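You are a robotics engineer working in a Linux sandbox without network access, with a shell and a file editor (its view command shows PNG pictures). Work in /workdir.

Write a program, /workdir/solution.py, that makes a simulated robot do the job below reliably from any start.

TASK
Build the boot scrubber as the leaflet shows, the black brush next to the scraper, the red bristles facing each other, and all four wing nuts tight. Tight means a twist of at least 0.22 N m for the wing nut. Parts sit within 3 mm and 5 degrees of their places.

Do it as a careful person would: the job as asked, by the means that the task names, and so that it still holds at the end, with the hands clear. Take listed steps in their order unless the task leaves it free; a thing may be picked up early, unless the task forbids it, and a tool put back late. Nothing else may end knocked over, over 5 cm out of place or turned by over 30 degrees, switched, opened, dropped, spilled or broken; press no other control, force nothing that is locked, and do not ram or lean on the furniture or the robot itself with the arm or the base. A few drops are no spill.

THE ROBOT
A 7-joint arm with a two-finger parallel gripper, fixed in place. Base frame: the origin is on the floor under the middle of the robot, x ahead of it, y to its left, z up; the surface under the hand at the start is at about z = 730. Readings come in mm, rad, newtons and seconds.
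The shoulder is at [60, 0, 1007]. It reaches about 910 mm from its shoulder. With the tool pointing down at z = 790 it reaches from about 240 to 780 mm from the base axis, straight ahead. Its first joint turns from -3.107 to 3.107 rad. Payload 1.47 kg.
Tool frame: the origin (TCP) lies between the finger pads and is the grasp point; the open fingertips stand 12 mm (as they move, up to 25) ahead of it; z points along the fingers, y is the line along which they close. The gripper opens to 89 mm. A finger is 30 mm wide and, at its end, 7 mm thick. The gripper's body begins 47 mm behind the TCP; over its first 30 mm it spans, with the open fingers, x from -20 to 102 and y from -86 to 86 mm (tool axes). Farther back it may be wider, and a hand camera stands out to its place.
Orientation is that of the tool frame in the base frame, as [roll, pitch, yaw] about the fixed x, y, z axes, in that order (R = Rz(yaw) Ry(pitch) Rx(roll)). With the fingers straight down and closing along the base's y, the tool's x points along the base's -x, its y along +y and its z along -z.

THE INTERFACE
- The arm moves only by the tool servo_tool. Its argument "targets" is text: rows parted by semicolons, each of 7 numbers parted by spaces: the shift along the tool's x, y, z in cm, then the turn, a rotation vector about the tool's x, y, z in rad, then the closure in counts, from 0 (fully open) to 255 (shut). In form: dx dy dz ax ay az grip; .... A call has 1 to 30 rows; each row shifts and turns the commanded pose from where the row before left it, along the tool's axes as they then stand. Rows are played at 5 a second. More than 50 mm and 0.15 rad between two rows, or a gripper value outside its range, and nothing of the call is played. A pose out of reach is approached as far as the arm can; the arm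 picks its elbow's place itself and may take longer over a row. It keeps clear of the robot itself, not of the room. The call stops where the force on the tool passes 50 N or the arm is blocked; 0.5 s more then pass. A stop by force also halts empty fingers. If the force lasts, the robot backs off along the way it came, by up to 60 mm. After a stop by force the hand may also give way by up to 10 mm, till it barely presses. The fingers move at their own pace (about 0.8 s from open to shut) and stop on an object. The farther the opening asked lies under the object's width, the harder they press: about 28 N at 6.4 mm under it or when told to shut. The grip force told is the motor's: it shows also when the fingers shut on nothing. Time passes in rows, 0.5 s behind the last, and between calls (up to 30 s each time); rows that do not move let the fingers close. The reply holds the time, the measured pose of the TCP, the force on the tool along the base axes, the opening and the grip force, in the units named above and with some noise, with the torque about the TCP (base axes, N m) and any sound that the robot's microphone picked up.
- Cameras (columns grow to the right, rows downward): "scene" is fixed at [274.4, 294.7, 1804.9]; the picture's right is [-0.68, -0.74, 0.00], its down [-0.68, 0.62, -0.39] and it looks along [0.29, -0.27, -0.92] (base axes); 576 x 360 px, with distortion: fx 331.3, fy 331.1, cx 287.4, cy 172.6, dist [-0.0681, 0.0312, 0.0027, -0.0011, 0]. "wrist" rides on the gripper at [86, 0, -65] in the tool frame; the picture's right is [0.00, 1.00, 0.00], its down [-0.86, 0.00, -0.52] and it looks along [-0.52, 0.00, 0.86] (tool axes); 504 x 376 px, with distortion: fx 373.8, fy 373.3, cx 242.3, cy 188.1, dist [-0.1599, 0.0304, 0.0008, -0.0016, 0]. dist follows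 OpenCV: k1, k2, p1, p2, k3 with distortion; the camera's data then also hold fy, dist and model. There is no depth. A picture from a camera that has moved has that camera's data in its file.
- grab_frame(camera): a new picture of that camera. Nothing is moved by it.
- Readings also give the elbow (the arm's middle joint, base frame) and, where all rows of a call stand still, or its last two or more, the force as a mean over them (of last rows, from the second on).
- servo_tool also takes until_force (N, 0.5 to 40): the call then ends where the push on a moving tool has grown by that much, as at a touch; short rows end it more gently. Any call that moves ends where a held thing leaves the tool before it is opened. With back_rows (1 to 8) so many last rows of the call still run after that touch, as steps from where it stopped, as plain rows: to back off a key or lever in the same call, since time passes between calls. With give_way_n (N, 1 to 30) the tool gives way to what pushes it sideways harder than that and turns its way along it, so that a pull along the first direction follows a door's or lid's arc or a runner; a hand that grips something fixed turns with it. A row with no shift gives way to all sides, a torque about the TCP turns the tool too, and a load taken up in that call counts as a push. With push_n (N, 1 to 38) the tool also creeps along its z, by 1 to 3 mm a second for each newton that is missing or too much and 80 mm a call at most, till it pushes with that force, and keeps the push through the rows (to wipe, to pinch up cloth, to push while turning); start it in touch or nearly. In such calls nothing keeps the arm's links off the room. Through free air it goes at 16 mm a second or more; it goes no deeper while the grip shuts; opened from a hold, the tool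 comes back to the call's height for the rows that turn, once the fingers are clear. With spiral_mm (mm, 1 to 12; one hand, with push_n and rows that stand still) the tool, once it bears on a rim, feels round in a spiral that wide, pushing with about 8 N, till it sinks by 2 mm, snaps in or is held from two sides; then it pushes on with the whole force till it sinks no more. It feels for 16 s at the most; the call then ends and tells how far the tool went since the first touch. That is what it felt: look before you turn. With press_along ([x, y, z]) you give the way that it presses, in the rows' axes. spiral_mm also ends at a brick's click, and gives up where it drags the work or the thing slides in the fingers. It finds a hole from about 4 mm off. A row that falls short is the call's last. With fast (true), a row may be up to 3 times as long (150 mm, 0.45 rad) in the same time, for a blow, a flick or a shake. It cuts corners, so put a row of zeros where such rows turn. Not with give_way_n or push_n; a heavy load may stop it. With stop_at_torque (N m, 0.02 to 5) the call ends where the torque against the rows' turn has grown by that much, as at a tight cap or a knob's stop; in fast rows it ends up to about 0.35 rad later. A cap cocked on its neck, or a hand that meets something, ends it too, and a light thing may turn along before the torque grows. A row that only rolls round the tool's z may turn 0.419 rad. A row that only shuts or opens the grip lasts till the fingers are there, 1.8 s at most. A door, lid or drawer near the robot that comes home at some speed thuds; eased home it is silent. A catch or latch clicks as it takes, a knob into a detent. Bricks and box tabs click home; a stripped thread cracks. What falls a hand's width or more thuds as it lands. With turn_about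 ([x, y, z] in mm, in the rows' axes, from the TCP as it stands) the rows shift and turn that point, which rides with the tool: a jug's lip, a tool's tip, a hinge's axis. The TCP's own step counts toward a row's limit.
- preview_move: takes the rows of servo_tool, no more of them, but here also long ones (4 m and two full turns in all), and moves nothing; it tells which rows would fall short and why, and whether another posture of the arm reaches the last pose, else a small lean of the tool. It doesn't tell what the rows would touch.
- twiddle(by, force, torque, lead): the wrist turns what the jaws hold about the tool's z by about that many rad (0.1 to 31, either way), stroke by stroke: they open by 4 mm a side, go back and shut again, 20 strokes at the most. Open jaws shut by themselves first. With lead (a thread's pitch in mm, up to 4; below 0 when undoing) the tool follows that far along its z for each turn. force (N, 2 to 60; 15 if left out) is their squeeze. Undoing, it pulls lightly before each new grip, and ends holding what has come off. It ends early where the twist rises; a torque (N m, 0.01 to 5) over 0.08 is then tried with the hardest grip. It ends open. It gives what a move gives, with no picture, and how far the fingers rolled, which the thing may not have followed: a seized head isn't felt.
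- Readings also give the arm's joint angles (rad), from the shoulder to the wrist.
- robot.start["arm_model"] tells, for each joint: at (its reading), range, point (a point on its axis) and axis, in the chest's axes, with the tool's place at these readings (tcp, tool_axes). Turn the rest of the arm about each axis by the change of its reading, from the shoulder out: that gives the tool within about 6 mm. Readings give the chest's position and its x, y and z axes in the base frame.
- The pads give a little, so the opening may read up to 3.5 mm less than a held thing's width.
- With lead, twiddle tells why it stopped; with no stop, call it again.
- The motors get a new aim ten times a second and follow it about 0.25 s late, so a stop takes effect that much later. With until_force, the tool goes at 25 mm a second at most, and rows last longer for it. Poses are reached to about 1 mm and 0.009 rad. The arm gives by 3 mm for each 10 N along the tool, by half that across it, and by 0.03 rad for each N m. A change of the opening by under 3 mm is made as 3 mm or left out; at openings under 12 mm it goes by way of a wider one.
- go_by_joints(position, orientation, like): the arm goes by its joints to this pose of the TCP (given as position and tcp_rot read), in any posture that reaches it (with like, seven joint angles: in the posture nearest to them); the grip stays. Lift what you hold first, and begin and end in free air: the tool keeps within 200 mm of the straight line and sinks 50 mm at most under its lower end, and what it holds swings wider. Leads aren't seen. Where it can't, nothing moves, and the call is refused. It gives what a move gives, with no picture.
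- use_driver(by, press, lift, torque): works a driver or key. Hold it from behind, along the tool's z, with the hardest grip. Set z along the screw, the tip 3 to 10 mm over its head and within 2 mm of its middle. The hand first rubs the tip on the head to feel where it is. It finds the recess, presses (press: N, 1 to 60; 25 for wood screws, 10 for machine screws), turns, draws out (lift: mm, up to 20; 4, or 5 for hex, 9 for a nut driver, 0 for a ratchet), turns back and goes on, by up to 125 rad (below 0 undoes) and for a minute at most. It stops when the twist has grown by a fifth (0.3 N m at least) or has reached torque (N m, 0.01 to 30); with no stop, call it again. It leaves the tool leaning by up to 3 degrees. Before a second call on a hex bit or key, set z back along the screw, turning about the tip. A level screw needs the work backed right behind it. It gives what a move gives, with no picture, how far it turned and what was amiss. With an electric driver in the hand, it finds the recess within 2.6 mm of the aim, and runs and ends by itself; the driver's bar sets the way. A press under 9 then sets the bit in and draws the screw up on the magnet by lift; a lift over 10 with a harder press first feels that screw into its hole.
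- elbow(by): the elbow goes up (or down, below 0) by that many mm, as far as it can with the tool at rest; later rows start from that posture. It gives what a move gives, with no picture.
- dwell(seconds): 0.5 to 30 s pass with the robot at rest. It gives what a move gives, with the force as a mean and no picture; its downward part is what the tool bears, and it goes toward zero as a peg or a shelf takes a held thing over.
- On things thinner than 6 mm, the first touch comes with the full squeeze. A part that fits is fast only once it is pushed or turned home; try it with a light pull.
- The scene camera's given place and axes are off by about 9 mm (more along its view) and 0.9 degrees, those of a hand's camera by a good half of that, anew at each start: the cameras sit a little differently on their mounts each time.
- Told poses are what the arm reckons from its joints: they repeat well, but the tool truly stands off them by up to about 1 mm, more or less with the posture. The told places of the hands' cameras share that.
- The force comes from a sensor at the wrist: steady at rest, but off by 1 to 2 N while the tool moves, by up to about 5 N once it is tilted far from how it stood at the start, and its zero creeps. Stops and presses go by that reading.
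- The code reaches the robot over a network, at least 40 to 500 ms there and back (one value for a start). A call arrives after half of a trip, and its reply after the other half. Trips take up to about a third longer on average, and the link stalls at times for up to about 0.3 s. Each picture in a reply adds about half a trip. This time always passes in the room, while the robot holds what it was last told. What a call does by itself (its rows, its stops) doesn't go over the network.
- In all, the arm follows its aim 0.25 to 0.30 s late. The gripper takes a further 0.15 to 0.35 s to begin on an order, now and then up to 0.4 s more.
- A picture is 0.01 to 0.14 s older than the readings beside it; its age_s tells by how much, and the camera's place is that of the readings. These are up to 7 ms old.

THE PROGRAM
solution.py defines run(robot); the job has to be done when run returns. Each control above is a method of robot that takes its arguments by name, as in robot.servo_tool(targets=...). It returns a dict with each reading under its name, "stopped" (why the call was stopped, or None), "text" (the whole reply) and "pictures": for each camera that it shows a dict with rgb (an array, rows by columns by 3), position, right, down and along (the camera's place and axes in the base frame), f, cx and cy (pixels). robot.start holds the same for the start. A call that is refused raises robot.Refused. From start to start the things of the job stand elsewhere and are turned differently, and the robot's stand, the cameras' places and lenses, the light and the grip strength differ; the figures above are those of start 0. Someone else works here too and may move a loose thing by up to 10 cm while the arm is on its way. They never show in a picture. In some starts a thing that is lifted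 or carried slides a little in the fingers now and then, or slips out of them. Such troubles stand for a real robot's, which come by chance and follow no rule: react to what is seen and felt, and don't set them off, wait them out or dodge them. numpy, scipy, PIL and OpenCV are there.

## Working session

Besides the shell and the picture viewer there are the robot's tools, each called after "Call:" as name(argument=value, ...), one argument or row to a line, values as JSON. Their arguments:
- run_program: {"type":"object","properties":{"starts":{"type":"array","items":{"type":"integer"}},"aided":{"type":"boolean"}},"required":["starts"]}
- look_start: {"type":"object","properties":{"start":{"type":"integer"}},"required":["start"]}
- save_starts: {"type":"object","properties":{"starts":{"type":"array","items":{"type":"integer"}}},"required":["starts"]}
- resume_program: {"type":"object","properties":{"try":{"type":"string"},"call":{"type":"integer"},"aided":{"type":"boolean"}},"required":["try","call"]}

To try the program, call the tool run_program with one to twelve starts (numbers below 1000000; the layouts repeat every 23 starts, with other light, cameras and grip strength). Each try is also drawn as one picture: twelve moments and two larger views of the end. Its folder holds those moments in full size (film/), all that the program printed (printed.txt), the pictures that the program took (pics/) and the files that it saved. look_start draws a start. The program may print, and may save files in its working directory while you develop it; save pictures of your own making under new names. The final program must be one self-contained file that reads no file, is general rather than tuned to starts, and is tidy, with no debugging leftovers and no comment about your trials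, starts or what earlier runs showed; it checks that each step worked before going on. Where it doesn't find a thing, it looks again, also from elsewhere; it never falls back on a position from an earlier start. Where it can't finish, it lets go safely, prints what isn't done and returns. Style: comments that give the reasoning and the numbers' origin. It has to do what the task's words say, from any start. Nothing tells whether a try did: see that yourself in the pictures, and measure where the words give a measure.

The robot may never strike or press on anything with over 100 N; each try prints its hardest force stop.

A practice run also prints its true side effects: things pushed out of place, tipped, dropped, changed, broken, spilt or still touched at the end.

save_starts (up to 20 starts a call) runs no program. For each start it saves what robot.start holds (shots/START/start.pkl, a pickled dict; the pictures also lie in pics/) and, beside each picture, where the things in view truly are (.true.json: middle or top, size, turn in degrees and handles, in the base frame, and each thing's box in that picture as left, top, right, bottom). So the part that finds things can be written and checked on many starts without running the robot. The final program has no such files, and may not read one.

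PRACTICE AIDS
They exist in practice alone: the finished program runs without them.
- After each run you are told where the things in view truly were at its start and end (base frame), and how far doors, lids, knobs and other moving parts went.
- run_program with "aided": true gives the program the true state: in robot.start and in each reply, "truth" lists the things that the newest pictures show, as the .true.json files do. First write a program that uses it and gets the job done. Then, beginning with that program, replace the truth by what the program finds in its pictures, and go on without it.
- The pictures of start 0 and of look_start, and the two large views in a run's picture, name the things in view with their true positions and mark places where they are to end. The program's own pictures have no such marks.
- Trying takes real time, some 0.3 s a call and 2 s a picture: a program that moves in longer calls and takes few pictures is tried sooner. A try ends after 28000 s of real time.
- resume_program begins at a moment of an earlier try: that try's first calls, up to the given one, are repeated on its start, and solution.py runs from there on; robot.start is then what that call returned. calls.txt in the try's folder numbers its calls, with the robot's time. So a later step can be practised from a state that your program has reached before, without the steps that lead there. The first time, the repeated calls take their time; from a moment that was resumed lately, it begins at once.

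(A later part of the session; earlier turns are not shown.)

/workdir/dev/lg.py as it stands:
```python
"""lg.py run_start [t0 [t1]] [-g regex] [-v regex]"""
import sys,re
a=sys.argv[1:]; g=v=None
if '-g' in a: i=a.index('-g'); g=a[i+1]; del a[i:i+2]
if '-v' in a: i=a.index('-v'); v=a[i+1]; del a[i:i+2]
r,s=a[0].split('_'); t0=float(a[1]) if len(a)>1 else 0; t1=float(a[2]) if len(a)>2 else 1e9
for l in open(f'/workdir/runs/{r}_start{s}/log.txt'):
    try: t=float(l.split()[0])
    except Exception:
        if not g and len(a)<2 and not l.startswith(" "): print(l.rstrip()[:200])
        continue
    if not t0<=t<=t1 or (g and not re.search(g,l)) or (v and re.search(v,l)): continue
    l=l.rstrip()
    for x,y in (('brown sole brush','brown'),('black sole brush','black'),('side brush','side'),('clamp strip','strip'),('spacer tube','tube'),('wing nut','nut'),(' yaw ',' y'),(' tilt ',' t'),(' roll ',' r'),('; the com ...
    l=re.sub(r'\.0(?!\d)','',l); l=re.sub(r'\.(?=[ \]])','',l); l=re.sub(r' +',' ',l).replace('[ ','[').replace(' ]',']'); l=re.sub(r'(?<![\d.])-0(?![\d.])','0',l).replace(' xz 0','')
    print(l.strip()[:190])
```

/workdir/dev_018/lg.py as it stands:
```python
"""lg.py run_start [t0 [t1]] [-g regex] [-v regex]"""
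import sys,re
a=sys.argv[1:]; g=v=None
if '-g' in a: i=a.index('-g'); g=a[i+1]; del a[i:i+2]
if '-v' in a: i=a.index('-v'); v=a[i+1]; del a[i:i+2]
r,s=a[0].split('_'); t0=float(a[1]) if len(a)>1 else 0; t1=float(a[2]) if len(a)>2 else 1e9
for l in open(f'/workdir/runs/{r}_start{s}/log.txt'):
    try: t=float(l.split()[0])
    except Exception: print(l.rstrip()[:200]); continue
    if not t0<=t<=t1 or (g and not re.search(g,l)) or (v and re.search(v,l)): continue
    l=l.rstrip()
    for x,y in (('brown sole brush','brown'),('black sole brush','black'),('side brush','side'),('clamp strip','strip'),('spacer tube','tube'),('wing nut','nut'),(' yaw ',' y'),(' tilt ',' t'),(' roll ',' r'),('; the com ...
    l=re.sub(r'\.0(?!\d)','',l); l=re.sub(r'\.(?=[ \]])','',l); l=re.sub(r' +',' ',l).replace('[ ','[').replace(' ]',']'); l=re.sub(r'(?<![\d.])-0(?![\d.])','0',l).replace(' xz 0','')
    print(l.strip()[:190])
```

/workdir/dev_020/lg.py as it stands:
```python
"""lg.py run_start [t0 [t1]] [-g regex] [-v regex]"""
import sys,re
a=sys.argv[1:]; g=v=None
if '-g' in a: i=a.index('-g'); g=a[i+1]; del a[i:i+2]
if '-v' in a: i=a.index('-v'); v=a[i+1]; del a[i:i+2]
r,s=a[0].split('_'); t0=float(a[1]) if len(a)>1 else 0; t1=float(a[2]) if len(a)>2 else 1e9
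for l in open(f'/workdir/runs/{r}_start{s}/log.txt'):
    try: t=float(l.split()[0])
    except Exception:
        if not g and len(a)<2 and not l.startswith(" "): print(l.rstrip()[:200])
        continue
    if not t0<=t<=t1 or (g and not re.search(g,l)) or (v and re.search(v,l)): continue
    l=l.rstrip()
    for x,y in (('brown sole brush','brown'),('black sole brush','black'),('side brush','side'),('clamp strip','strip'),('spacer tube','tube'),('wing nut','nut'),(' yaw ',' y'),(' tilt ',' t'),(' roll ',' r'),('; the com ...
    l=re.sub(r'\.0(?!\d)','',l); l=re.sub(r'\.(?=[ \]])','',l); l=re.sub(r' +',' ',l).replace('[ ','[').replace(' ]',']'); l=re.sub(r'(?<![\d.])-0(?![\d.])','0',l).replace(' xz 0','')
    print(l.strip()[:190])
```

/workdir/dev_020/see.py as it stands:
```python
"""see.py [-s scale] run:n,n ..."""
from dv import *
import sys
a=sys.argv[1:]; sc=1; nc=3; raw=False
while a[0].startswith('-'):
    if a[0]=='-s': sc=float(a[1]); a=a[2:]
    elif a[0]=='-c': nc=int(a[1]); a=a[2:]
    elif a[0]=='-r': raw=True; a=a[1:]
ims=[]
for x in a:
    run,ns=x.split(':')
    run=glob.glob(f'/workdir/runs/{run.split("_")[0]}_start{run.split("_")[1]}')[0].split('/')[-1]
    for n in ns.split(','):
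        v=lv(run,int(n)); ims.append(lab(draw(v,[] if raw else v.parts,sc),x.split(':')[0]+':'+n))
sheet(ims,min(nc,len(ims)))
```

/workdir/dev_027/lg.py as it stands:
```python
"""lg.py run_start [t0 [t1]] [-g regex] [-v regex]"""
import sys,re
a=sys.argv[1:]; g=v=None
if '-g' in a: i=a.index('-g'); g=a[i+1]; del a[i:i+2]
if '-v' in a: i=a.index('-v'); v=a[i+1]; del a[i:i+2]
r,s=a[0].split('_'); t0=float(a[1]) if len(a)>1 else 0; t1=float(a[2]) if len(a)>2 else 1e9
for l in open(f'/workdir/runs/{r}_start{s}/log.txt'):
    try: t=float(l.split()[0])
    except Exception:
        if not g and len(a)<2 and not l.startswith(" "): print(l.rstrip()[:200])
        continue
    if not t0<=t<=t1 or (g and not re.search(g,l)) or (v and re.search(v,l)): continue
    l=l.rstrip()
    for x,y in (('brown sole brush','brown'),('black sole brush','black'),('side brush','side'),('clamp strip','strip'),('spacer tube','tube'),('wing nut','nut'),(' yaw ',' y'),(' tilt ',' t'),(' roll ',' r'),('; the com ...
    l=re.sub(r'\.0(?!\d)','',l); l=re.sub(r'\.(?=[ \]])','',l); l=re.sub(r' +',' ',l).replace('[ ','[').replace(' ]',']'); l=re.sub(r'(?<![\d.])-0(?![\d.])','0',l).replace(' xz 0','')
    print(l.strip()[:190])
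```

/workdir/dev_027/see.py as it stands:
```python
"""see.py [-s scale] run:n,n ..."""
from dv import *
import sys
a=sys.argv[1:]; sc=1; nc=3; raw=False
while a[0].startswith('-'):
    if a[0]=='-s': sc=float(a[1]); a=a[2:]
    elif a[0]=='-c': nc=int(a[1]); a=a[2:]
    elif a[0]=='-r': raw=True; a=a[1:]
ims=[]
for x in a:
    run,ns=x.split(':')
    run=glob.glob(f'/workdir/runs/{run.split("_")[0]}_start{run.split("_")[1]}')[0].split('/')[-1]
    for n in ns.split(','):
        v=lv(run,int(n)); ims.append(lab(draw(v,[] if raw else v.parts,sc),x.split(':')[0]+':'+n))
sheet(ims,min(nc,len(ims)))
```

Call:
run_program(
  starts=[138,140,143,149],
  aided=true,
)

```text
start 138: the program ran to its end; ended at 355 s after 202 calls; force stops 0; side effects: none; picture: runs/028_start138/film.png
truly, at the start (base frame, mm): black sole brush middle [802.0, -286.0, 760.0], turned 32.0 degrees; brown sole brush middle [706.0, -309.0, 760.0], turned -90.0 degrees; brown sole brush middle [634.0, -309.0, 760.0], turned -90.0 degrees; mud scraper middle [573.0, -309.0, 766.0], turned -90.0 degrees; side brush middle [698.0, 338.0, 758.0], turned -90.0 degrees; clamp strip middle [698.0, 163.0, 751.0], turned -90.0 degrees; side brush middle [698.0, 246.0, 758.0], turned -90.0 degrees; clamp strip middle [698.0, -181.0, 751.0], turned -90.0 degrees; spacer tube middle [552.0, 324.0, 759.0], turned -169.0 degrees; spacer tube middle [533.0, 290.0, 759.0], turned -90.0 degrees; spacer tube middle [524.0, 27.0, 759.0], turned -95.0 degrees; spacer tube middle [571.0, 246.0, 759.0], turned -4.0 degrees; wing nut middle [432.0, -208.0, 738.0], turned 16.0 degrees; wing nut middle [483.0, -239.0, 739.0], turned 168.0 degrees; wing nut middle [449.0, -323.0,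 738.0], turned 27.0 degrees; wing nut middle [467.0, -380.0, 738.0], turned -81.0 degrees
truly, at the end (base frame, mm): black sole brush middle [624.0, -8.0, 767.0], turned -90.0 degrees; brown sole brush middle [748.0, -9.0, 767.0], turned -90.0 degrees; brown sole brush middle [686.0, -8.0, 767.0], turned -90.0 degrees; mud scraper middle [575.0, -9.0, 773.0], turned -90.0 degrees; side brush middle [698.0, 338.0, 758.0], turned -90.0 degrees; clamp strip middle [698.0, 163.0, 751.0], turned -90.0 degrees; side brush middle [660.0, -327.0, 758.0], turned 49.0 degrees; clamp strip middle [698.0, -181.0, 751.0], turned -90.0 degrees; spacer tube middle [552.0, 324.0, 759.0], turned -169.0 degrees; spacer tube middle [533.0, 290.0, 759.0], turned -90.0 degrees; spacer tube middle [524.0, 27.0, 759.0], turned -95.0 degrees; spacer tube middle [571.0, 246.0, 759.0], turned -4.0 degrees; wing nut middle [432.0, -208.0, 738.0], turned 16.0 degrees; wing nut middle [483.0, -239.0, 739.0], turned 167.0 degrees; wing nut middle [449.0, -323.0, 738.0], turned 27.0 degrees; wing nut middle [467.0, -380.0, 738.0], turned -81.0 degrees
The boot scrubber is built, and its four wing nuts are tight.

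start 140: the program ran to its end; ended at 1722 s after 621 calls; force stops 3, the hardest at 71 N; side effects: none; picture: runs/028_start140/film.png
truly, at the start (base frame, mm): black sole brush middle [778.0, -259.0, 760.0], turned -90.0 degrees; brown sole brush middle [706.0, -259.0, 760.0], turned -90.0 degrees; brown sole brush middle [634.0, -259.0, 760.0], turned -90.0 degrees; mud scraper middle [573.0, -259.0, 766.0], turned -90.0 degrees; side brush middle [698.0, 388.0, 758.0], turned -90.0 degrees; clamp strip middle [698.0, 213.0, 751.0], turned -90.0 degrees; side brush middle [698.0, 296.0, 758.0], turned -90.0 degrees; clamp strip middle [698.0, -131.0, 751.0], turned -90.0 degrees; spacer tube middle [467.0, 333.0, 739.0], turned -95.0 degrees; spacer tube middle [591.0, 459.0, 739.0], turned 179.0 degrees; spacer tube middle [462.0, 293.0, 739.0], turned 94.0 degrees; spacer tube middle [544.0, 258.0, 759.0], turned 21.0 degrees; wing nut middle [525.0, -17.0, 749.0], turned -166.0 degrees; wing nut middle [438.0, -101.0, 738.0], turned -131.0 degrees; wing nut middle [499.0, -254.0, 749.0], turned 33.0 degrees; wing nut middle [503.0, -316.0, 749.0], turned -144.0 degrees
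truly, at the end (base frame, mm): black sole brush middle [623.0, 42.0, 767.0], turned -90.0 degrees; brown sole brush middle [747.0, 41.0, 767.0], turned 90.0 degrees; brown sole brush middle [686.0, 42.0, 767.0], turned 90.0 degrees; mud scraper middle [649.0, 16.0, 788.0], turned 173.0 degrees; side brush middle [698.0, 388.0, 758.0], turned -90.0 degrees; clamp strip middle [698.0, 213.0, 751.0], turned -90.0 degrees; side brush middle [686.0, -37.0, 801.0], turned 90.0 degrees; clamp strip middle [698.0, -131.0, 751.0], turned -90.0 degrees; spacer tube middle [467.0, 333.0, 739.0], turned -95.0 degrees; spacer tube middle [591.0, 459.0, 739.0], turned 179.0 degrees; spacer tube middle [462.0, 293.0, 739.0], turned 94.0 degrees; spacer tube middle [544.0, 258.0, 759.0], turned 21.0 degrees; wing nut middle [528.0, -16.0, 749.0], turned -166.0 degrees; wing nut middle [438.0, -101.0, 738.0], turned -131.0 degrees; wing nut middle [502.0, -252.0, 749.0], turned 33.0 degrees; wing nut middle [505.0, -315.0, 749.0], turned -144.0 degrees
The boot scrubber is built, and its four wing nuts are tight.

start 143: the program ran to its end; ended at 490 s after 271 calls; force stops 0; side effects: none; picture: runs/028_start143/film.png
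truly, at the start (base frame, mm): black sole brush middle [789.0, -338.0, 760.0], turned -118.0 degrees; brown sole brush middle [706.0, -359.0, 760.0], turned -90.0 degrees; brown sole brush middle [634.0, -359.0, 760.0], turned -90.0 degrees; mud scraper middle [573.0, -359.0, 766.0], turned -90.0 degrees; side brush middle [698.0, 288.0, 758.0], turned -90.0 degrees; clamp strip middle [698.0, 113.0, 751.0], turned -90.0 degrees; side brush middle [698.0, 196.0, 758.0], turned -90.0 degrees; clamp strip middle [698.0, -231.0, 751.0], turned -90.0 degrees; spacer tube middle [578.0, 257.0, 759.0], turned 92.0 degrees; spacer tube middle [533.0, 240.0, 759.0], turned -90.0 degrees; spacer tube middle [434.0, 104.0, 748.0], turned 15.0 degrees; spacer tube middle [498.0, 7.0, 759.0], turned -155.0 degrees; wing nut middle [522.0, -134.0, 749.0], turned -180.0 degrees; wing nut middle [474.0, -234.0, 737.0], turned -117.0 degrees; wing nut middle [528.0, -376.0, 749.0], turned -121.0 degrees; wing nut middle [442.0, -401.0, 738.0], turned -67.0 degrees
truly, at the end (base frame, mm): black sole brush middle [624.0, -59.0, 767.0], turned -90.0 degrees; brown sole brush middle [748.0, -59.0, 767.0], turned -90.0 degrees; brown sole brush middle [685.0, -58.0, 767.0], turned -90.0 degrees; mud scraper middle [575.0, -58.0, 773.0], turned -90.0 degrees; side brush middle [685.0, 20.0, 797.0], turned -90.0 degrees; side brush middle [695.0, -346.0, 758.0], turned 10.0 degrees; clamp strip middle [698.0, -231.0, 751.0], turned -90.0 degrees; spacer tube middle [578.0, 257.0, 759.0], turned 92.0 degrees; spacer tube middle [533.0, 240.0, 759.0], turned -90.0 degrees; spacer tube middle [434.0, 104.0, 748.0], turned 15.0 degrees; spacer tube middle [498.0, 7.0, 759.0], turned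 -155.0 degrees; wing nut middle [524.0, -134.0, 749.0], turned -180.0 degrees; wing nut middle [474.0, -234.0, 737.0], turned -117.0 degrees; wing nut middle [529.0, -374.0, 749.0], turned -121.0 degrees; wing nut middle [442.0, -401.0, 738.0], turned -67.0 degrees; scrubber base middle [673.0, -59.0, 788.0], turned -90.0 degrees
The boot scrubber is built, and its four wing nuts are tight.

start 149: the program ran to its end; ended at 2401 s after 895 calls; force stops 0; side effects: none; picture: runs/028_start149/film.png
truly, at the start (base frame, mm): black sole brush middle [778.0, -309.0, 760.0], turned -90.0 degrees; brown sole brush middle [706.0, -309.0, 760.0], turned -90.0 degrees; brown sole brush middle [634.0, -309.0, 760.0], turned -90.0 degrees; mud scraper middle [573.0, -309.0, 766.0], turned -90.0 degrees; side brush middle [698.0, 338.0, 758.0], turned -90.0 degrees; clamp strip middle [698.0, 163.0, 751.0], turned -90.0 degrees; side brush middle [698.0, 246.0, 758.0], turned -90.0 degrees; clamp strip middle [698.0, -181.0, 751.0], turned -90.0 degrees; spacer tube middle [484.0, 408.0, 739.0], turned -177.0 degrees; spacer tube middle [533.0, 290.0, 759.0], turned -90.0 degrees; spacer tube middle [521.0, 25.0, 759.0], turned 79.0 degrees; spacer tube middle [432.0, 275.0, 748.0], turned -19.0 degrees; wing nut middle [497.0, -135.0, 749.0], turned -39.0 degrees; wing nut middle [434.0, -172.0, 738.0], turned 76.0 degrees; wing nut middle [454.0, -266.0, 738.0], turned -95.0 degrees; wing nut middle [431.0, -367.0, 738.0], turned 129.0 degrees
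truly, at the end (base frame, mm): black sole brush middle [624.0, -6.0, 767.0], turned 90.0 degrees; brown sole brush middle [748.0, -7.0, 767.0], turned -90.0 degrees; brown sole brush middle [686.0, -7.0, 767.0], turned -90.0 degrees; mud scraper middle [388.0, -62.0, 732.0], turned -131.0 degrees; side brush middle [685.0, -85.0, 797.0], turned 90.0 degrees; clamp strip middle [698.0, 163.0, 751.0], turned -90.0 degrees; side brush middle [698.0, 248.0, 758.0], turned -90.0 degrees; clamp strip middle [699.0, -179.0, 751.0], turned -93.0 degrees; spacer tube middle [484.0, 408.0, 739.0], turned -177.0 degrees; spacer tube middle [533.0, 290.0, 759.0], turned -90.0 degrees; spacer tube middle [521.0, 25.0, 759.0], turned 79.0 degrees; spacer tube middle [432.0, 275.0, 748.0], turned -19.0 degrees; wing nut middle [499.0, -137.0, 749.0], turned -39.0 degrees; wing nut middle [434.0, -172.0, 738.0], turned 76.0 degrees; wing nut middle [454.0, -266.0, 738.0], turned -95.0 degrees; wing nut middle [431.0, -367.0, 738.0], turned 129.0 degrees
The boot scrubber is built, and its four wing nuts are tight.
```

```bash
cd /workdir/dev; for s in 138 140 143 149; do echo == $s; python3 lg.py 028_$s -g 'TOPPLE|pictures|TEST|scoop'; done; python3 lg.py 028_140 70 420 -v 'astray|found (tube|nut)|found (spacer|wing)' | cut -c1-150
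```

```text
== 138
71.9 TEST TROUBLE min() iterable argument is empty
74.5 TEST TROUBLE min() iterable argument is empty
123.9 TOPPLE black [800.8 -284.8 760.8] y32 t0 -82 up 63.05 y-155 t3 r82
123.9 TEST TROUBLE no clear way was found
185.7 TOPPLE scraper [571.9 -308.1 764.8] y90 t0 35 up 3 y-19 t4 r35
210.3 pictures [24 25 26 27] | [671 -289 743] y-21 t90
245.9 scooped 3.8 f [-0.1 -1.2 2.3]
282.1 TOPPLE side [695.5 246.5 758.4] y-180 t0 82 up 60.88 y-40 t0 r-82
312.9 pictures [33 34 35 36] | [669 -310 762] y41 t20
== 140
95.2 TOPPLE brown [704.9 -258 760.6] y90 t0 -82 up 66.92 y-10 t1 r-82
95.2 TEST TROUBLE no clear way was found
169.4 TEST TROUBLE a move was stopped (row 5: the held thing left the tool)
171.8 TEST TROUBLE min() iterable argument is empty
257.1 TOPPLE scraper [571.8 -258.8 765.1] y90 t0 35 up 3 y-47 t8 r-35
283.7 pictures [29 30 31 32] | [669 -240 743] y138 t90
1618.3 TEST TROUBLE a scraper could not be built in
1639.7 TOPPLE side [696.1 295.2 758.9] y180 t0 82 up 60.14 y-40 t0 r-82
1673.2 pictures [239 240 241 242] | [687 -230 758] y50 t0
== 143
73.1 TEST TROUBLE min() iterable argument is empty
76.3 TEST TROUBLE min() iterable argument is empty
125.7 TOPPLE black [787 -337.4 760.2] y62 t0 -82 up 81.99 y0 t0 r-85
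125.7 TEST TROUBLE no clear way was found
156.7 TOPPLE black [372.1 -237.5 749.4] y141 t0 70 up 51.17 y-25 t2 r70
180 pictures [21 22 23 24] | [639 -368 760] y-31 t0
225.9 TOPPLE scraper [567.2 -358.3 764.4] y90 t0 35 up 3 y78 t4 r35
253.8 pictures [30 31 32 33] | [668 -339 743] y75 t90
389.1 scooped 4.5 f [-0.4 0 -0.4]
422.1 TOPPLE side [697.1 196.6 758.2] y180 t0 82 up 60.29 y100 t0 r82
451.2 pictures [44 45 46 47] | [695 -346 758] y10 t0
483.6 TEST TROUBLE it does not sit in its place
== 149
87.6 TOPPLE brown [707.5 -306.3 761] y90 t0 82 up 80.18 y0 t0 r82
110.3 pictures [13 14 15 16] | [634 -249 761] y-58 t98
214.7 TOPPLE black [779 -307.3 761.6] y90 t0 82 up 69.51 y30 t3 r75
240.1 pictures [31 32 33 34] | [643 -322 760] y29 t0
256.6 TOPPLE black [643.9 -319.4 761.3] y29 t0 70 up 54.39 y-159 t3 r-70
284.1 pictures [38 39 40 41] | [649 -323 760] y-152 t0
489.8 TOPPLE scraper [574 -307.7 765.4] y90 t0 35 up 3 y-132 t0 r35
514 pictures [69 70 71 72] | [388 -62 732] y-131 t90
2339.1 TEST TROUBLE a scraper could not be built in
2360.3 TEST TROUBLE a move was stopped (row 5: the held thing left the tool)
2393.8 TEST TROUBLE it does not sit in its place
70.5 lowered [0.6 0.6 4.5] drop 4.17 f [-0.6 0.1 1.6]
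77.9 pressed 0 0.91 f [0.2 -0.3 0.8]
81.2 seen 12 brown [704.9 -258 760.6] y90 t0 [0.95 0.95] | [706 -259 760] y-90 t0
86.9 ways up 0.87 [0.87 0.83 0.81]
86.9 seen 13 brown [704.9 -258 760.6] y90 t0 [0.87 0.79] | [706 -259 760] y-90 t0
86.9 plan final y-90 t10 r0 w 40 58 cost 10 -> [745.7 41.5 748.6] y90 t10 r0
93.4 grip 40 off [-0.6 -0.3 0.3] f [0.4 -0.3 0]
95.2 TOPPLE brown [704.9 -258 760.6] y90 t0 -82 up 66.92 y-10 t1 r-82
95.2 TEST TROUBLE no clear way was found
99.1 in hand 14 [1.1 0.1 0] [72 0.99] w 40 brown [403.6 -199.5 880.8] y150 t0 | [405 -199 880] y-30 t0
105.1 put down dz 0.17 True
108.5 fetch brown [402.7 -199.2 749.8] y150 t0 call 51
118 seen 16 brown [401.3 -197.9 749.6] y150 t0 [0.95 0.95] | [403 -198 749] y-30 t0
123.8 ways up 0.89 [0.89 0.54 0.85]
123.8 seen 17 brown [401.3 -198.4 749.6] y150 t0 [0.89 0.83] | [403 -198 749] y-30 t0
123.8 plan final y-30 t10 r0 w 40 58 cost 10 -> [745.7 41.5 748.6] y90 t10 r0
129.8 grip 40 off [0.3 -0.6 0] f [-0.1 0.3 0]
134.7 in hand 18 [0.8 0.1 0] [72 0.79] w 40 brown [746.4 43.5 880.2] y-90 t0 | [748 43 880] y90 t0
140.8 touch at -2.87 f [-0.8 0 0] t [2 -5 2]
143 firmer -5.87 f [-3 0 4.5]
143 lowered [0.7 -0.2 4.2] drop 4.03 f [-3 0 4.5]
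150.9 pressed 0 0.97 f [-0.8 0 0.9]
155.2 seen 19 black [776.4 -259.2 760.9] y90 t0 [1 1] | [778 -259 760] y-90 t0
160.8 seen 20 black [776.6 -259.3 761.3] y90 t0 [0.95 0.91] | [778 -259 760] y-90 t0
160.8 plan stage y-90 t0 r-14 w 44 70 cost 128 rough -> [401.9 -198.9 730.6] y-30 t0 r-14
167.5 grip 40.7 off [0.9 -0.3 -0.5] f [0 0.7 1.8]
167.5 SOUND ['heard: thud']
169.4 TEST TROUBLE a move was stopped (row 5: the held thing left the tool)
171.8 TEST TROUBLE min() iterable argument is empty
174 found black [771.2 -254.8 760.9] y92 t0 1 | [772 -255 760] y-88 t0
174 fetch black [771.2 -254.8 760.9] y92 t0 call 85
177.2 seen 22 black [771.1 -254.8 761] y92 t0 [1 1] | [772 -255 760] y-88 t0
185.6 seen 23 black [771.1 -254.6 761.1] y92 t0 [1 1] | [772 -255 760] y-88 t0
185.6 plan stage y-88 t30 r0 w 40 58 cost 66 -> [401.9 -198.9 730.6] y-88 t30 r0
191.6 grip 40 off [-0.4 -0.3 0.1] f [0.6 -0.3 -0.7]
196.3 in hand 24 [0 0 0] [0] w 40 black [401.2 -199 879.5] y93 t0 | [403 -200 879] y-88 t0
201.9 put down dz 0.24 True
205.1 fetch black [402 -198.4 750] y92 t0 call 101
210.6 seen 25 black [401.9 -199 749.9] y92 t0 [0.92 0.92] | [403 -199 749] y-88 t0
216.1 seen 26 black [401.9 -198.8 750] y92 t0 [0.91 0.89] | [403 -199 749] y-88 t0
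216.1 plan final y92 t10 r0 w 40 58 cost 10 -> [621.7 41.4 748.7] y90 t10 r0
222.7 grip 40 off [0.4 -0.6 -0.1] f [-0.7 -0.2 0.6]
227 in hand 27 DOUBT [0 0 0] [72 0.47 0.57] w 40 black [621.2 39.4 881.3] y90 t0 | [623 39 880] y-90 t0
232.9 touch at -0.56 f [-0.8 0.3 0.2] t [-9 -10 -4]
235.6 firmer -4.16 f [-0.3 -0.1 -0.3] stopped
237.4 lowered [-0.1 -0.2 4] drop 3.83 f [-0.2 -0.1 0.1]
244.5 pressed 0 0.52 f [-0.2 0 0.7]
249.3 seen 28 scraper [571.8 -258.8 765.1] y90 t0 [0.98 0.98] | [573 -259 766] y-90 t0
249.3 plan final y90 t10 r0 w 4 22 cost 10 -> [573.7 41.3 748.7] y90 t10 r0
255.2 grip 4.1 off [0 -0.3 -0.9] f [-0.3 -0.2 0.4]
257.1 TOPPLE scraper [571.8 -258.8 765.1] y90 t0 35 up 3 y-47 t8 r-35
283.7 pictures [29 30 31 32] | [669 -240 743] y138 t90
285.2 found scraper/270 [668.9 -238.8 743.1] y138 t0 0.93 | [669 -240 743] y138 t90
285.2 fetch scraper/270 [668.9 -238.8 743.1] y138 t0 call 145
290.6 ways up 0.84 [np.float64(0.22) 0.84]
290.6 seen 34 scraper/270 [668.4 -238.5 743.1] y138 t0 [0.84 0.84] | [669 -240 743] y138 t90
290.6 plan stage y-42 t0 r0 w 44 62 cost 0 grounded -> [652.7 -5.6 786.6] y0 t0 r0
298.5 grip 44 off [1.2 -0.6 -1] f [-1 -0.2 4.9]
302 TROUBLE a move was stopped (the held thing left the tool)
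```

```bash
cd /workdir/dev; python3 lg.py 028_140 298 700 -v 'found (tube|nut)|found (spacer|wing)' | cut -c1-170 | head -50; grep -n 'passed\|50 N' ../runs/028_start140/trace.txt | cut -c1-260 | head; echo; python3 lg.py 028_143 253 392 -v 'found (spacer|wing)' | cut -c1-170; echo; python3 lg.py 028_138 210 282 | cut -c1-170
```

```text
298.5 astray [1.3 -0.3 3] [-1 -0.2 4.9] 1 {} False
298.5 grip 44 off [1.2 -0.6 -1] f [-1 -0.2 4.9]
302 TROUBLE a move was stopped (the held thing left the tool)
508.4 found scraper [432.3 662.4 754.7] y0 t31 xz 1 0.51 | [649 16 788] y173 t90
508.4 fetch scraper [432.3 662.4 754.7] y0 t31 xz 1 call 221
508.4 TROUBLE the hand cannot get at it
508.4 fetch scraper [432.3 662.4 754.7] y0 t31 xz 1 call 221
517.6 TROUBLE a move was stopped (the force on the tool passed its limit at 71 N (the readings are from after the stop))
517.6 fetch scraper [432.3 662.4 754.7] y0 t31 xz 1 call 224
518.6 astray [3.1 -1.7 9] [-0.2 -2.1 1] 1 {} False
520.4 TROUBLE a move was stopped (the force on the tool passed its limit at 66 N (the readings are from after the stop))
520.4 fetch scraper [432.3 662.4 754.7] y0 t31 xz 1 call 226
524.5 TROUBLE a move was stopped (the force on the tool passed its limit at 62 N (the readings are from after the stop))
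524.5 fetch scraper [432.3 662.4 754.7] y0 t31 xz 1 call 229
525.7 ways up 0 [0 0.03]
525.7 not confirmed 70 scraper [432.3 662.4 754.7] y0 t31 xz 1 [0 0] | [649 16 788] y173 t90
525.7 TROUBLE it is not where it was
156:224 517.6 go_by_joints  {} [437.5, 626.9, 897.4] f [-1.1, 2.2, -5.5] t [-0.08, -0.02, -0.04] w 88.8 0.1 q [0.9, 0.81, 0.06, 1.16, 0.41, 0.95, -1.06] the force on the tool passed its limit at 71 N (the readings are from  []
158:226 520.4 go_by_joints  {} [425.8, 621.7, 922.8] f [-0.9, 0.1, -0.1] t [-0.07, -0.06, -0.07] w 88.8 0.0 q [0.93, 0.7, 0.07, 1.28, 0.26, 0.86, -0.65] the force on the tool passed its limit at 66 N (the readings are from  []
160:229 524.5 go_by_joints  {} [423.1, 635.2, 904.4] f [-1.7, 0.2, -0.9] t [-0.01, -0.19, -0.12] w 88.8 0.1 q [1.0, 0.64, 0.05, 1.54, 0.06, 0.44, -0.2] the force on the tool passed its limit at 62 N (the readings are from  []

253.8 pictures [30 31 32 33] | [668 -339 743] y75 t90
255.2 found scraper/270 [667.3 -339.3 742.7] y75 t0 0.92 | [668 -339 743] y75 t90
255.2 fetch scraper/270 [667.3 -339.3 742.7] y75 t0 call 137
260.9 ways up 0.95 [np.float64(0.21) 0.95]
260.9 seen 35 scraper/270 [668.2 -337.8 742.3] y75 t0 [0.95 0.95] | [668 -339 743] y75 t90
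260.9 plan stage y-105 t0 r0 w 44 62 cost 0 grounded -> [652.6 -104.9 785.9] y0 t0 r0
268.9 astray [0.4 -0.3 3.3] [-2.5 1.3 4.2] 1 {} False
268.9 grip 44 off [0.1 -0.5 -1.5] f [-2.5 1.3 4.2]
273.1 in hand 36 [-0.1 -0.1 0.2] [272 0.58] w 44 scraper/270 [653 -104.6 863.4] y180 t0 | [655 -107 864] y-180 t90
278.5 put down dz -0.3 True
295.6 TROUBLE the fingers closed to 0 mm
298.5 fetch scraper/270 [652.3 -105.2 787.6] y180 t0 call 160
305.4 ways up 0.73 [0.03 0.44]
305.4 seen 37 scraper/270 [652.1 -93.1 787.5] y-180 t0 [0.73 0.73] | [654 -95 788] y-180 t90
308.2 plan stage y0 t0 r0 w 44 62 cost 0 grounded -> [652.6 -104.9 785.9] y0 t0 r0
314.1 astray [1 -0.3 3.3] [-1.5 0.3 4.4] 1 {} False
314.1 grip 44 off [1 0.3 -1.3] f [-1.5 0.3 4.4]
316.2 in hand 38 [0.3 0.1 -0.2] [274 0.58] w 44 scraper/270 [653 -104.4 862.8] y-180 t0 | [655 -107 864] y-180 t90
321.3 put down dz -0.51 True
338.3 TROUBLE the fingers closed to 0 mm
341.1 fetch scraper/270 [653.5 -105 787.4] y-180 t0 call 185
348.2 ways up 0.78 [0.03 0.46]
348.2 seen 39 scraper/270 [652.4 -86.6 787.2] y180 t1 [0.78 0.78] | [655 -89 788] y180 t90
354.8 ways up 0.77 [0.02 0.51]
354.8 seen 40 scraper/270 [652.4 -86.5 787.4] y180 t0 [0.77 0.75] | [655 -89 788] y180 t90
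354.8 plan stage y0 t0 r0 w 44 62 cost 7.2 grounded -> [652.6 -104.9 785.9] y0 t0 r0
364.1 astray [1.2 -1.8 3.1] [0 -1.7 3.6] 1 {} False
364.1 grip 44 off [1.2 1.8 -1.3] f [0 -1.7 3.6]
366.4 in hand 41 [-1 0.1 -0.2] [232 0.56] w 44 scraper/270 [650.9 -104.4 862.5] y180 t0 | [654 -107 863] y180 t90
372 put down dz -0.72 True
389.1 scooped 4.5 f [-0.4 0 -0.4]

210.3 pictures [24 25 26 27] | [671 -289 743] y-21 t90
211.4 found scraper/270 [668.4 -288.9 742.8] y-21 t0 0.94 | [671 -289 743] y-21 t90
211.4 fetch scraper/270 [668.4 -288.9 742.8] y-21 t0 call 119
216.3 ways up 0.86 [np.float64(0.22) 0.86]
216.3 seen 29 scraper/270 [668.9 -289.3 742.6] y-21 t0 [0.86 0.86] | [671 -289 743] y-21 t90
216.3 plan stage y-21 t0 r0 w 44 62 cost 0 grounded -> [652.7 39.1 786.3] y0 t0 r0
223.4 astray [0.6 0.1 3.3] [-0.7 1.2 5.7] 1 {} False
223.4 grip 44.1 off [0.5 -0.3 -0.8] f [-0.7 1.2 5.7]
226.5 in hand 30 [-0.8 0 -0.3] [272 0.63] w 44.1 scraper/270 [651.3 40.4 863.1] y0 t0 | [653 41 864] y0 t90
231.6 put down dz -0.72 True
245.9 scooped 3.8 f [-0.1 -1.2 2.3]
249.8 in hand 31 [0 0.1 -0.1] [130 0.77] w 3.8 scraper [573.3 -8.8 905.1] y-90 t0 | [575 -11 902] y-90 t0
254.3 touch at 1.45 f [0 2.1 -0.9] t [6 1 0]
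257.2 firmer -8.45 f [-0.5 3.6 -0.8]
259 astray [0 1.3 3.2] [-2.1 3.3 4.3] 6 {'until_force': 14} False
259 lowered [0 1.3 4.1] drop -0.05 f [-2.1 3.3 4.3]
261 astray [-0.1 1.3 3.4] [-0.2 0.1 0.2] 1 {} False
266.2 pressed 0 0.74 f [-0.3 0.1 0.7]
275 seen 32 side [695.5 246.5 758.4] y-180 t0 [0.91 0.91] | [698 246 758] y-90 t0
275 plan final y-180 t0 r0 w 57 75 cost 0 -> [684 -99.8 784.5] y0 t0 r0
280.5 grip 56.7 off [0.4 0.3 0.3] f [-0.5 -0.2 0.3]
```

```bash
cd /workdir/dev; python3 lg.py 028_149 110 212 | cut -c1-170; echo; python3 lg.py 028_149 514 640 | cut -c1-170 | head -30;  python3 see.py -s 1 -c 4 -r 028_149:13,14,15,17 028_149:69,70,71,72 028_143:30,31,32,34
```

```text
110.3 pictures [13 14 15 16] | [634 -249 761] y-58 t98
110.3 found brown/98 [645.9 -241.2 762.1] y-58 t0 0.95 | [634 -249 761] y-58 t98
110.3 fetch brown/98 [645.9 -241.2 762.1] y-58 t0 call 58
115.8 ways up 0.6 [0.46 0.81 0.44]
115.8 seen 17 brown/98 [641.2 -245.5 763.6] y123 t14 xz 3 [0.81 0.81] | [634 -249 761] y-58 t98
115.8 found nut [461 -263.2 744.1] y-53 t37 xz 36 0.84 | [454 -266 738] y-95 t90
121 ways up 0.81 [0.43 0.65 0.43]
121 seen 18 brown/98 [641.2 -245.6 764.1] y123 t15 xz 3 [0.81 0.82] | [634 -249 761] y-58 t98
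125.8 ways up 0.86 [0.44 0.85 0.79]
125.8 seen 19 brown/98 [639.9 -246.2 763.5] y122 t25 xz 6 [0.86 0.83] | [634 -249 761] y-58 t98
130.1 ways up 0.89 [0.54 0.87 0.47]
130.1 seen 20 brown/98 [640.7 -245.5 763.6] y122 t21 [0.89 0.92] | [634 -249 761] y-58 t98
135.1 TROUBLE its pose would not settle
136.4 fetch brown/98 [640.7 -245.5 763.6] y122 t21 call 78
143.4 ways up 0.83 [0.52 0.83 0.47]
143.4 seen 23 brown/98 [640.7 -244.1 762.1] y123 t0 [0.83 0.97] | [634 -249 761] y-58 t98
148.1 ways up 0.88 [0.44 0.88 0.39]
148.1 seen 24 brown/98 [641 -244.7 762.2] y123 t0 [0.88 0.78] | [634 -249 761] y-58 t98
148.1 plan stage y-57 t0 r0 w 38 56 cost 0 -> [394.4 -52.9 746] y-20 t0 r-52
152.4 grip 39.1 off [-0.1 -0.3 -0.6] f [-0.6 -0.8 0.4]
156 TROUBLE a move was stopped (the held thing left the tool)
160 found brown [523.6 -199.9 761] y149 t0 0.96 | [523 -201 760] y-31 t0
160 fetch brown [523.6 -199.9 761] y149 t0 call 93
163.8 seen 26 brown [523.1 -199.5 761] y149 t0 [0.96 0.96] | [523 -201 760] y-31 t0
171.2 ways up 0.87 [0.86 0.85 0.88]
171.2 seen 27 brown [522.8 -199.5 760.9] y149 t0 [0.87 0.77] | [523 -201 760] y-31 t0
171.2 plan final y-31 t10 r0 w 40 58 cost 10 -> [747.8 -6.7 749] y-90 t10 r0
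178 grip 40.1 off [0.3 -0.2 -0.5] f [-0.5 0.1 0.2]
182.4 in hand 28 [1.4 0.1 0] [72 0.82] w 40.1 brown [747.9 -8.4 881.4] y90 t0 | [747 -9 880] y-90 t0
187.6 touch at -2.27 f [-1 0.6 0] t [-4 -8 -2]
189.6 astray [0.1 0.7 2.6] [-2.9 0.7 4.8] 7 {'until_force': 7} False
189.6 firmer -6.37 f [-2.9 0.7 4.8]
189.6 lowered [0.1 0.7 3.6] drop 3.62 f [-2.9 0.7 4.8]
191.2 astray [0 0.6 2.6] [-0.6 0.4 0] 1 {} False
196.9 pressed 0 0.8 f [-1 0.1 0.8]
201.8 seen 29 black [778.7 -306.7 761.3] y90 t0 [1 1] | [778 -309 760] y-90 t0
206.8 seen 30 black [779 -307.3 761.6] y90 t0 [0.97 0.95] | [778 -309 760] y-90 t0
206.8 plan stage y-92 t10 r-14 w 44 70 cost 138 rough -> [389 -67.7 731] y8 t10 r-14

514 pictures [69 70 71 72] | [388 -62 732] y-131 t90
```

View /workdir/pics/t.png

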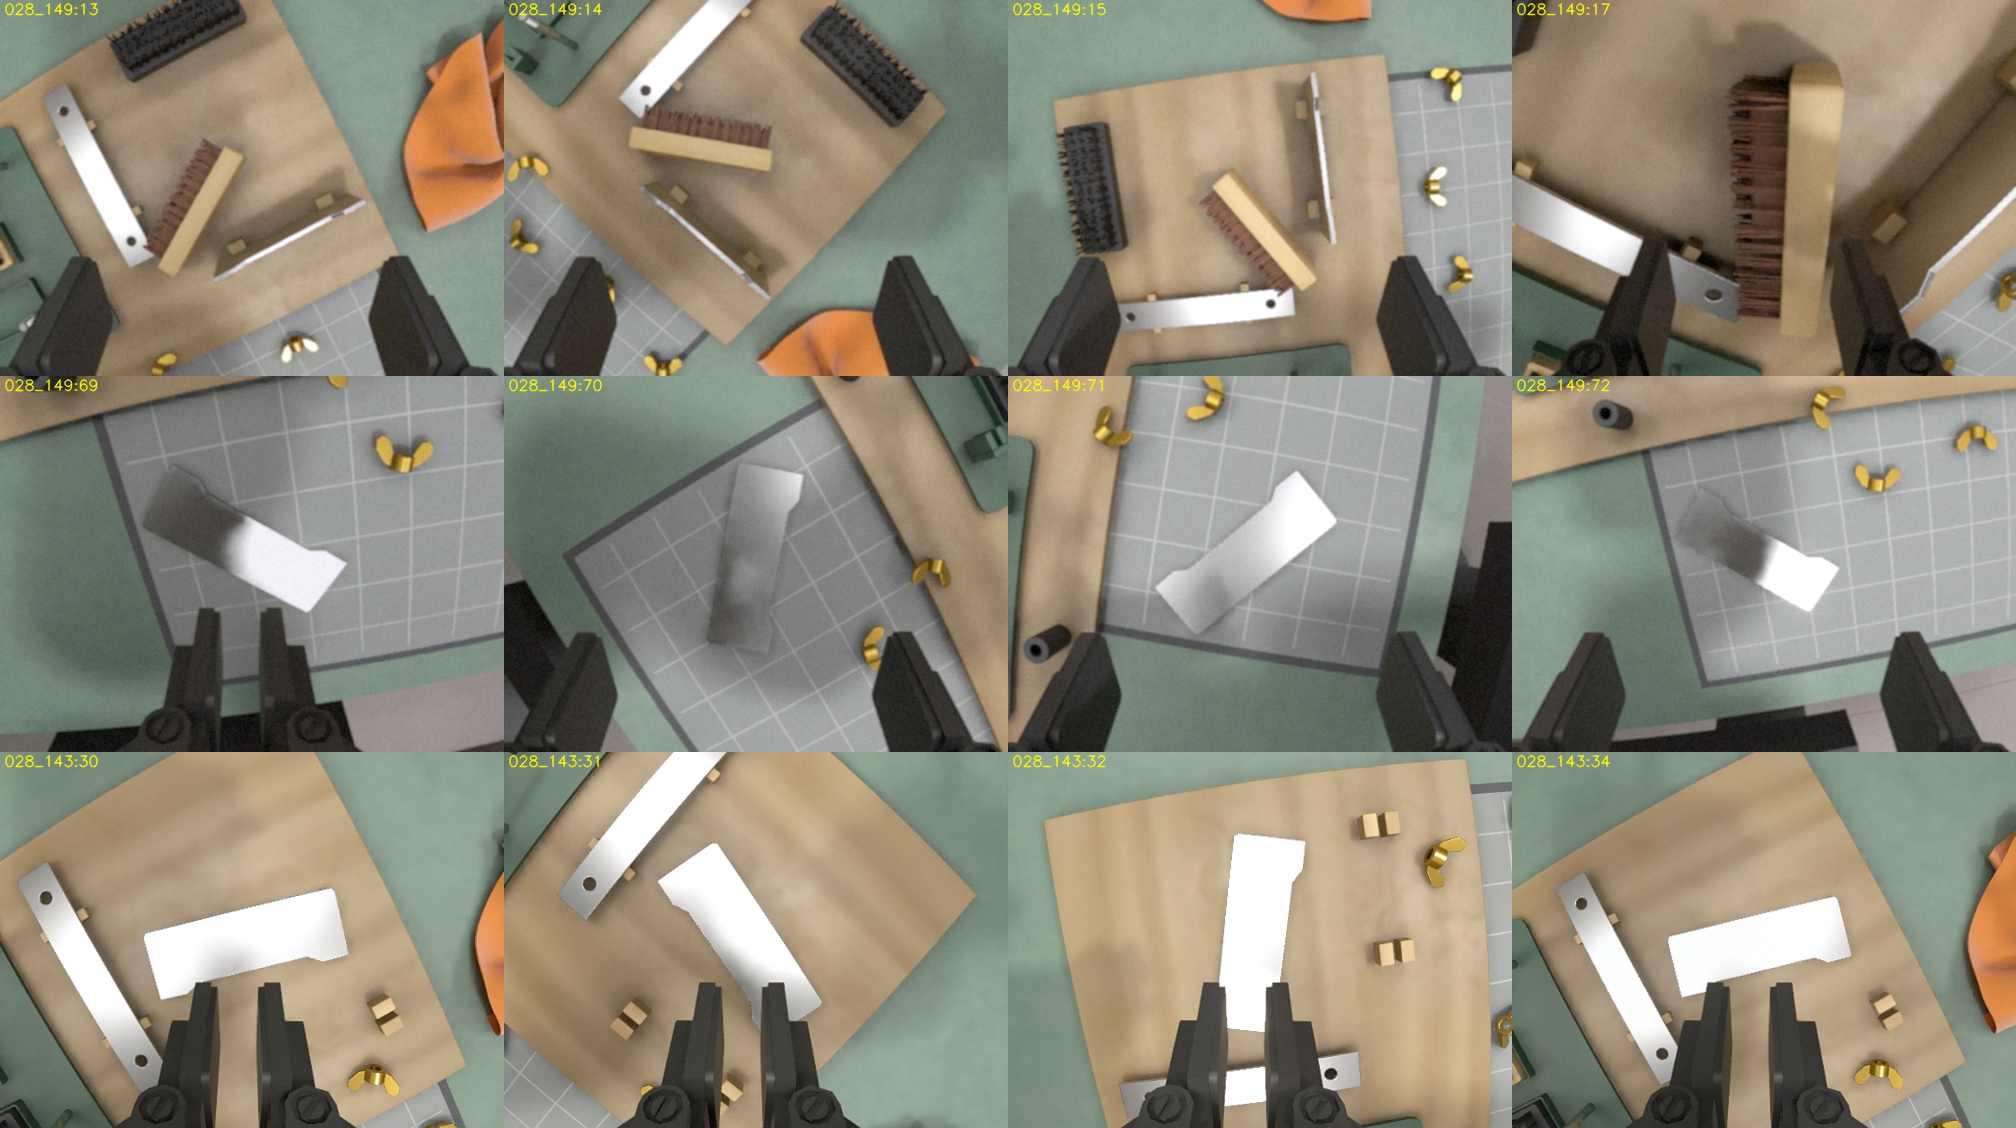

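```bash
cd /workdir/dev; ls; wc -l p*.py; diff -rq . ../dev_027 | head -20
```

```text
build.py
cam0.py
dv.py
e1.py
ed.py
fitfing.py
fitnut.py
harness.py
kin.py
lg.py
lib0.py
mont.py
mounts.pkl
off.py
p1_geom.py
p2_view.py
p3_parts.py
p4_scene.py
p5_arm.py
p6_plan.py
p7_job.py
see.py
sfm.py
sh.py
short.py
t10.py
t11.py
t12.py
t2.py
t3.py
t4.py
t5.py
t6.py
t7.py
t8.py
t9.py
t_.py
tplan.py
tr.py
truth.py
tsurvey.py
x1.py
x2.py
x3.py
x4.py
   133 p1_geom.py
   206 p2_view.py
   210 p3_parts.py
   371 p4_scene.py
   185 p5_arm.py
   401 p6_plan.py
   635 p7_job.py
  2141 total
Files ./dv.py and ../dev_027/dv.py differ
Files ./harness.py and ../dev_027/harness.py differ
Files ./off.py and ../dev_027/off.py differ
Files ./p1_geom.py and ../dev_027/p1_geom.py differ
Files ./p3_parts.py and ../dev_027/p3_parts.py differ
Files ./p4_scene.py and ../dev_027/p4_scene.py differ
Files ./p6_plan.py and ../dev_027/p6_plan.py differ
Files ./p7_job.py and ../dev_027/p7_job.py differ
Files ./t2.py and ../dev_027/t2.py differ
Only in .: x4.py
```

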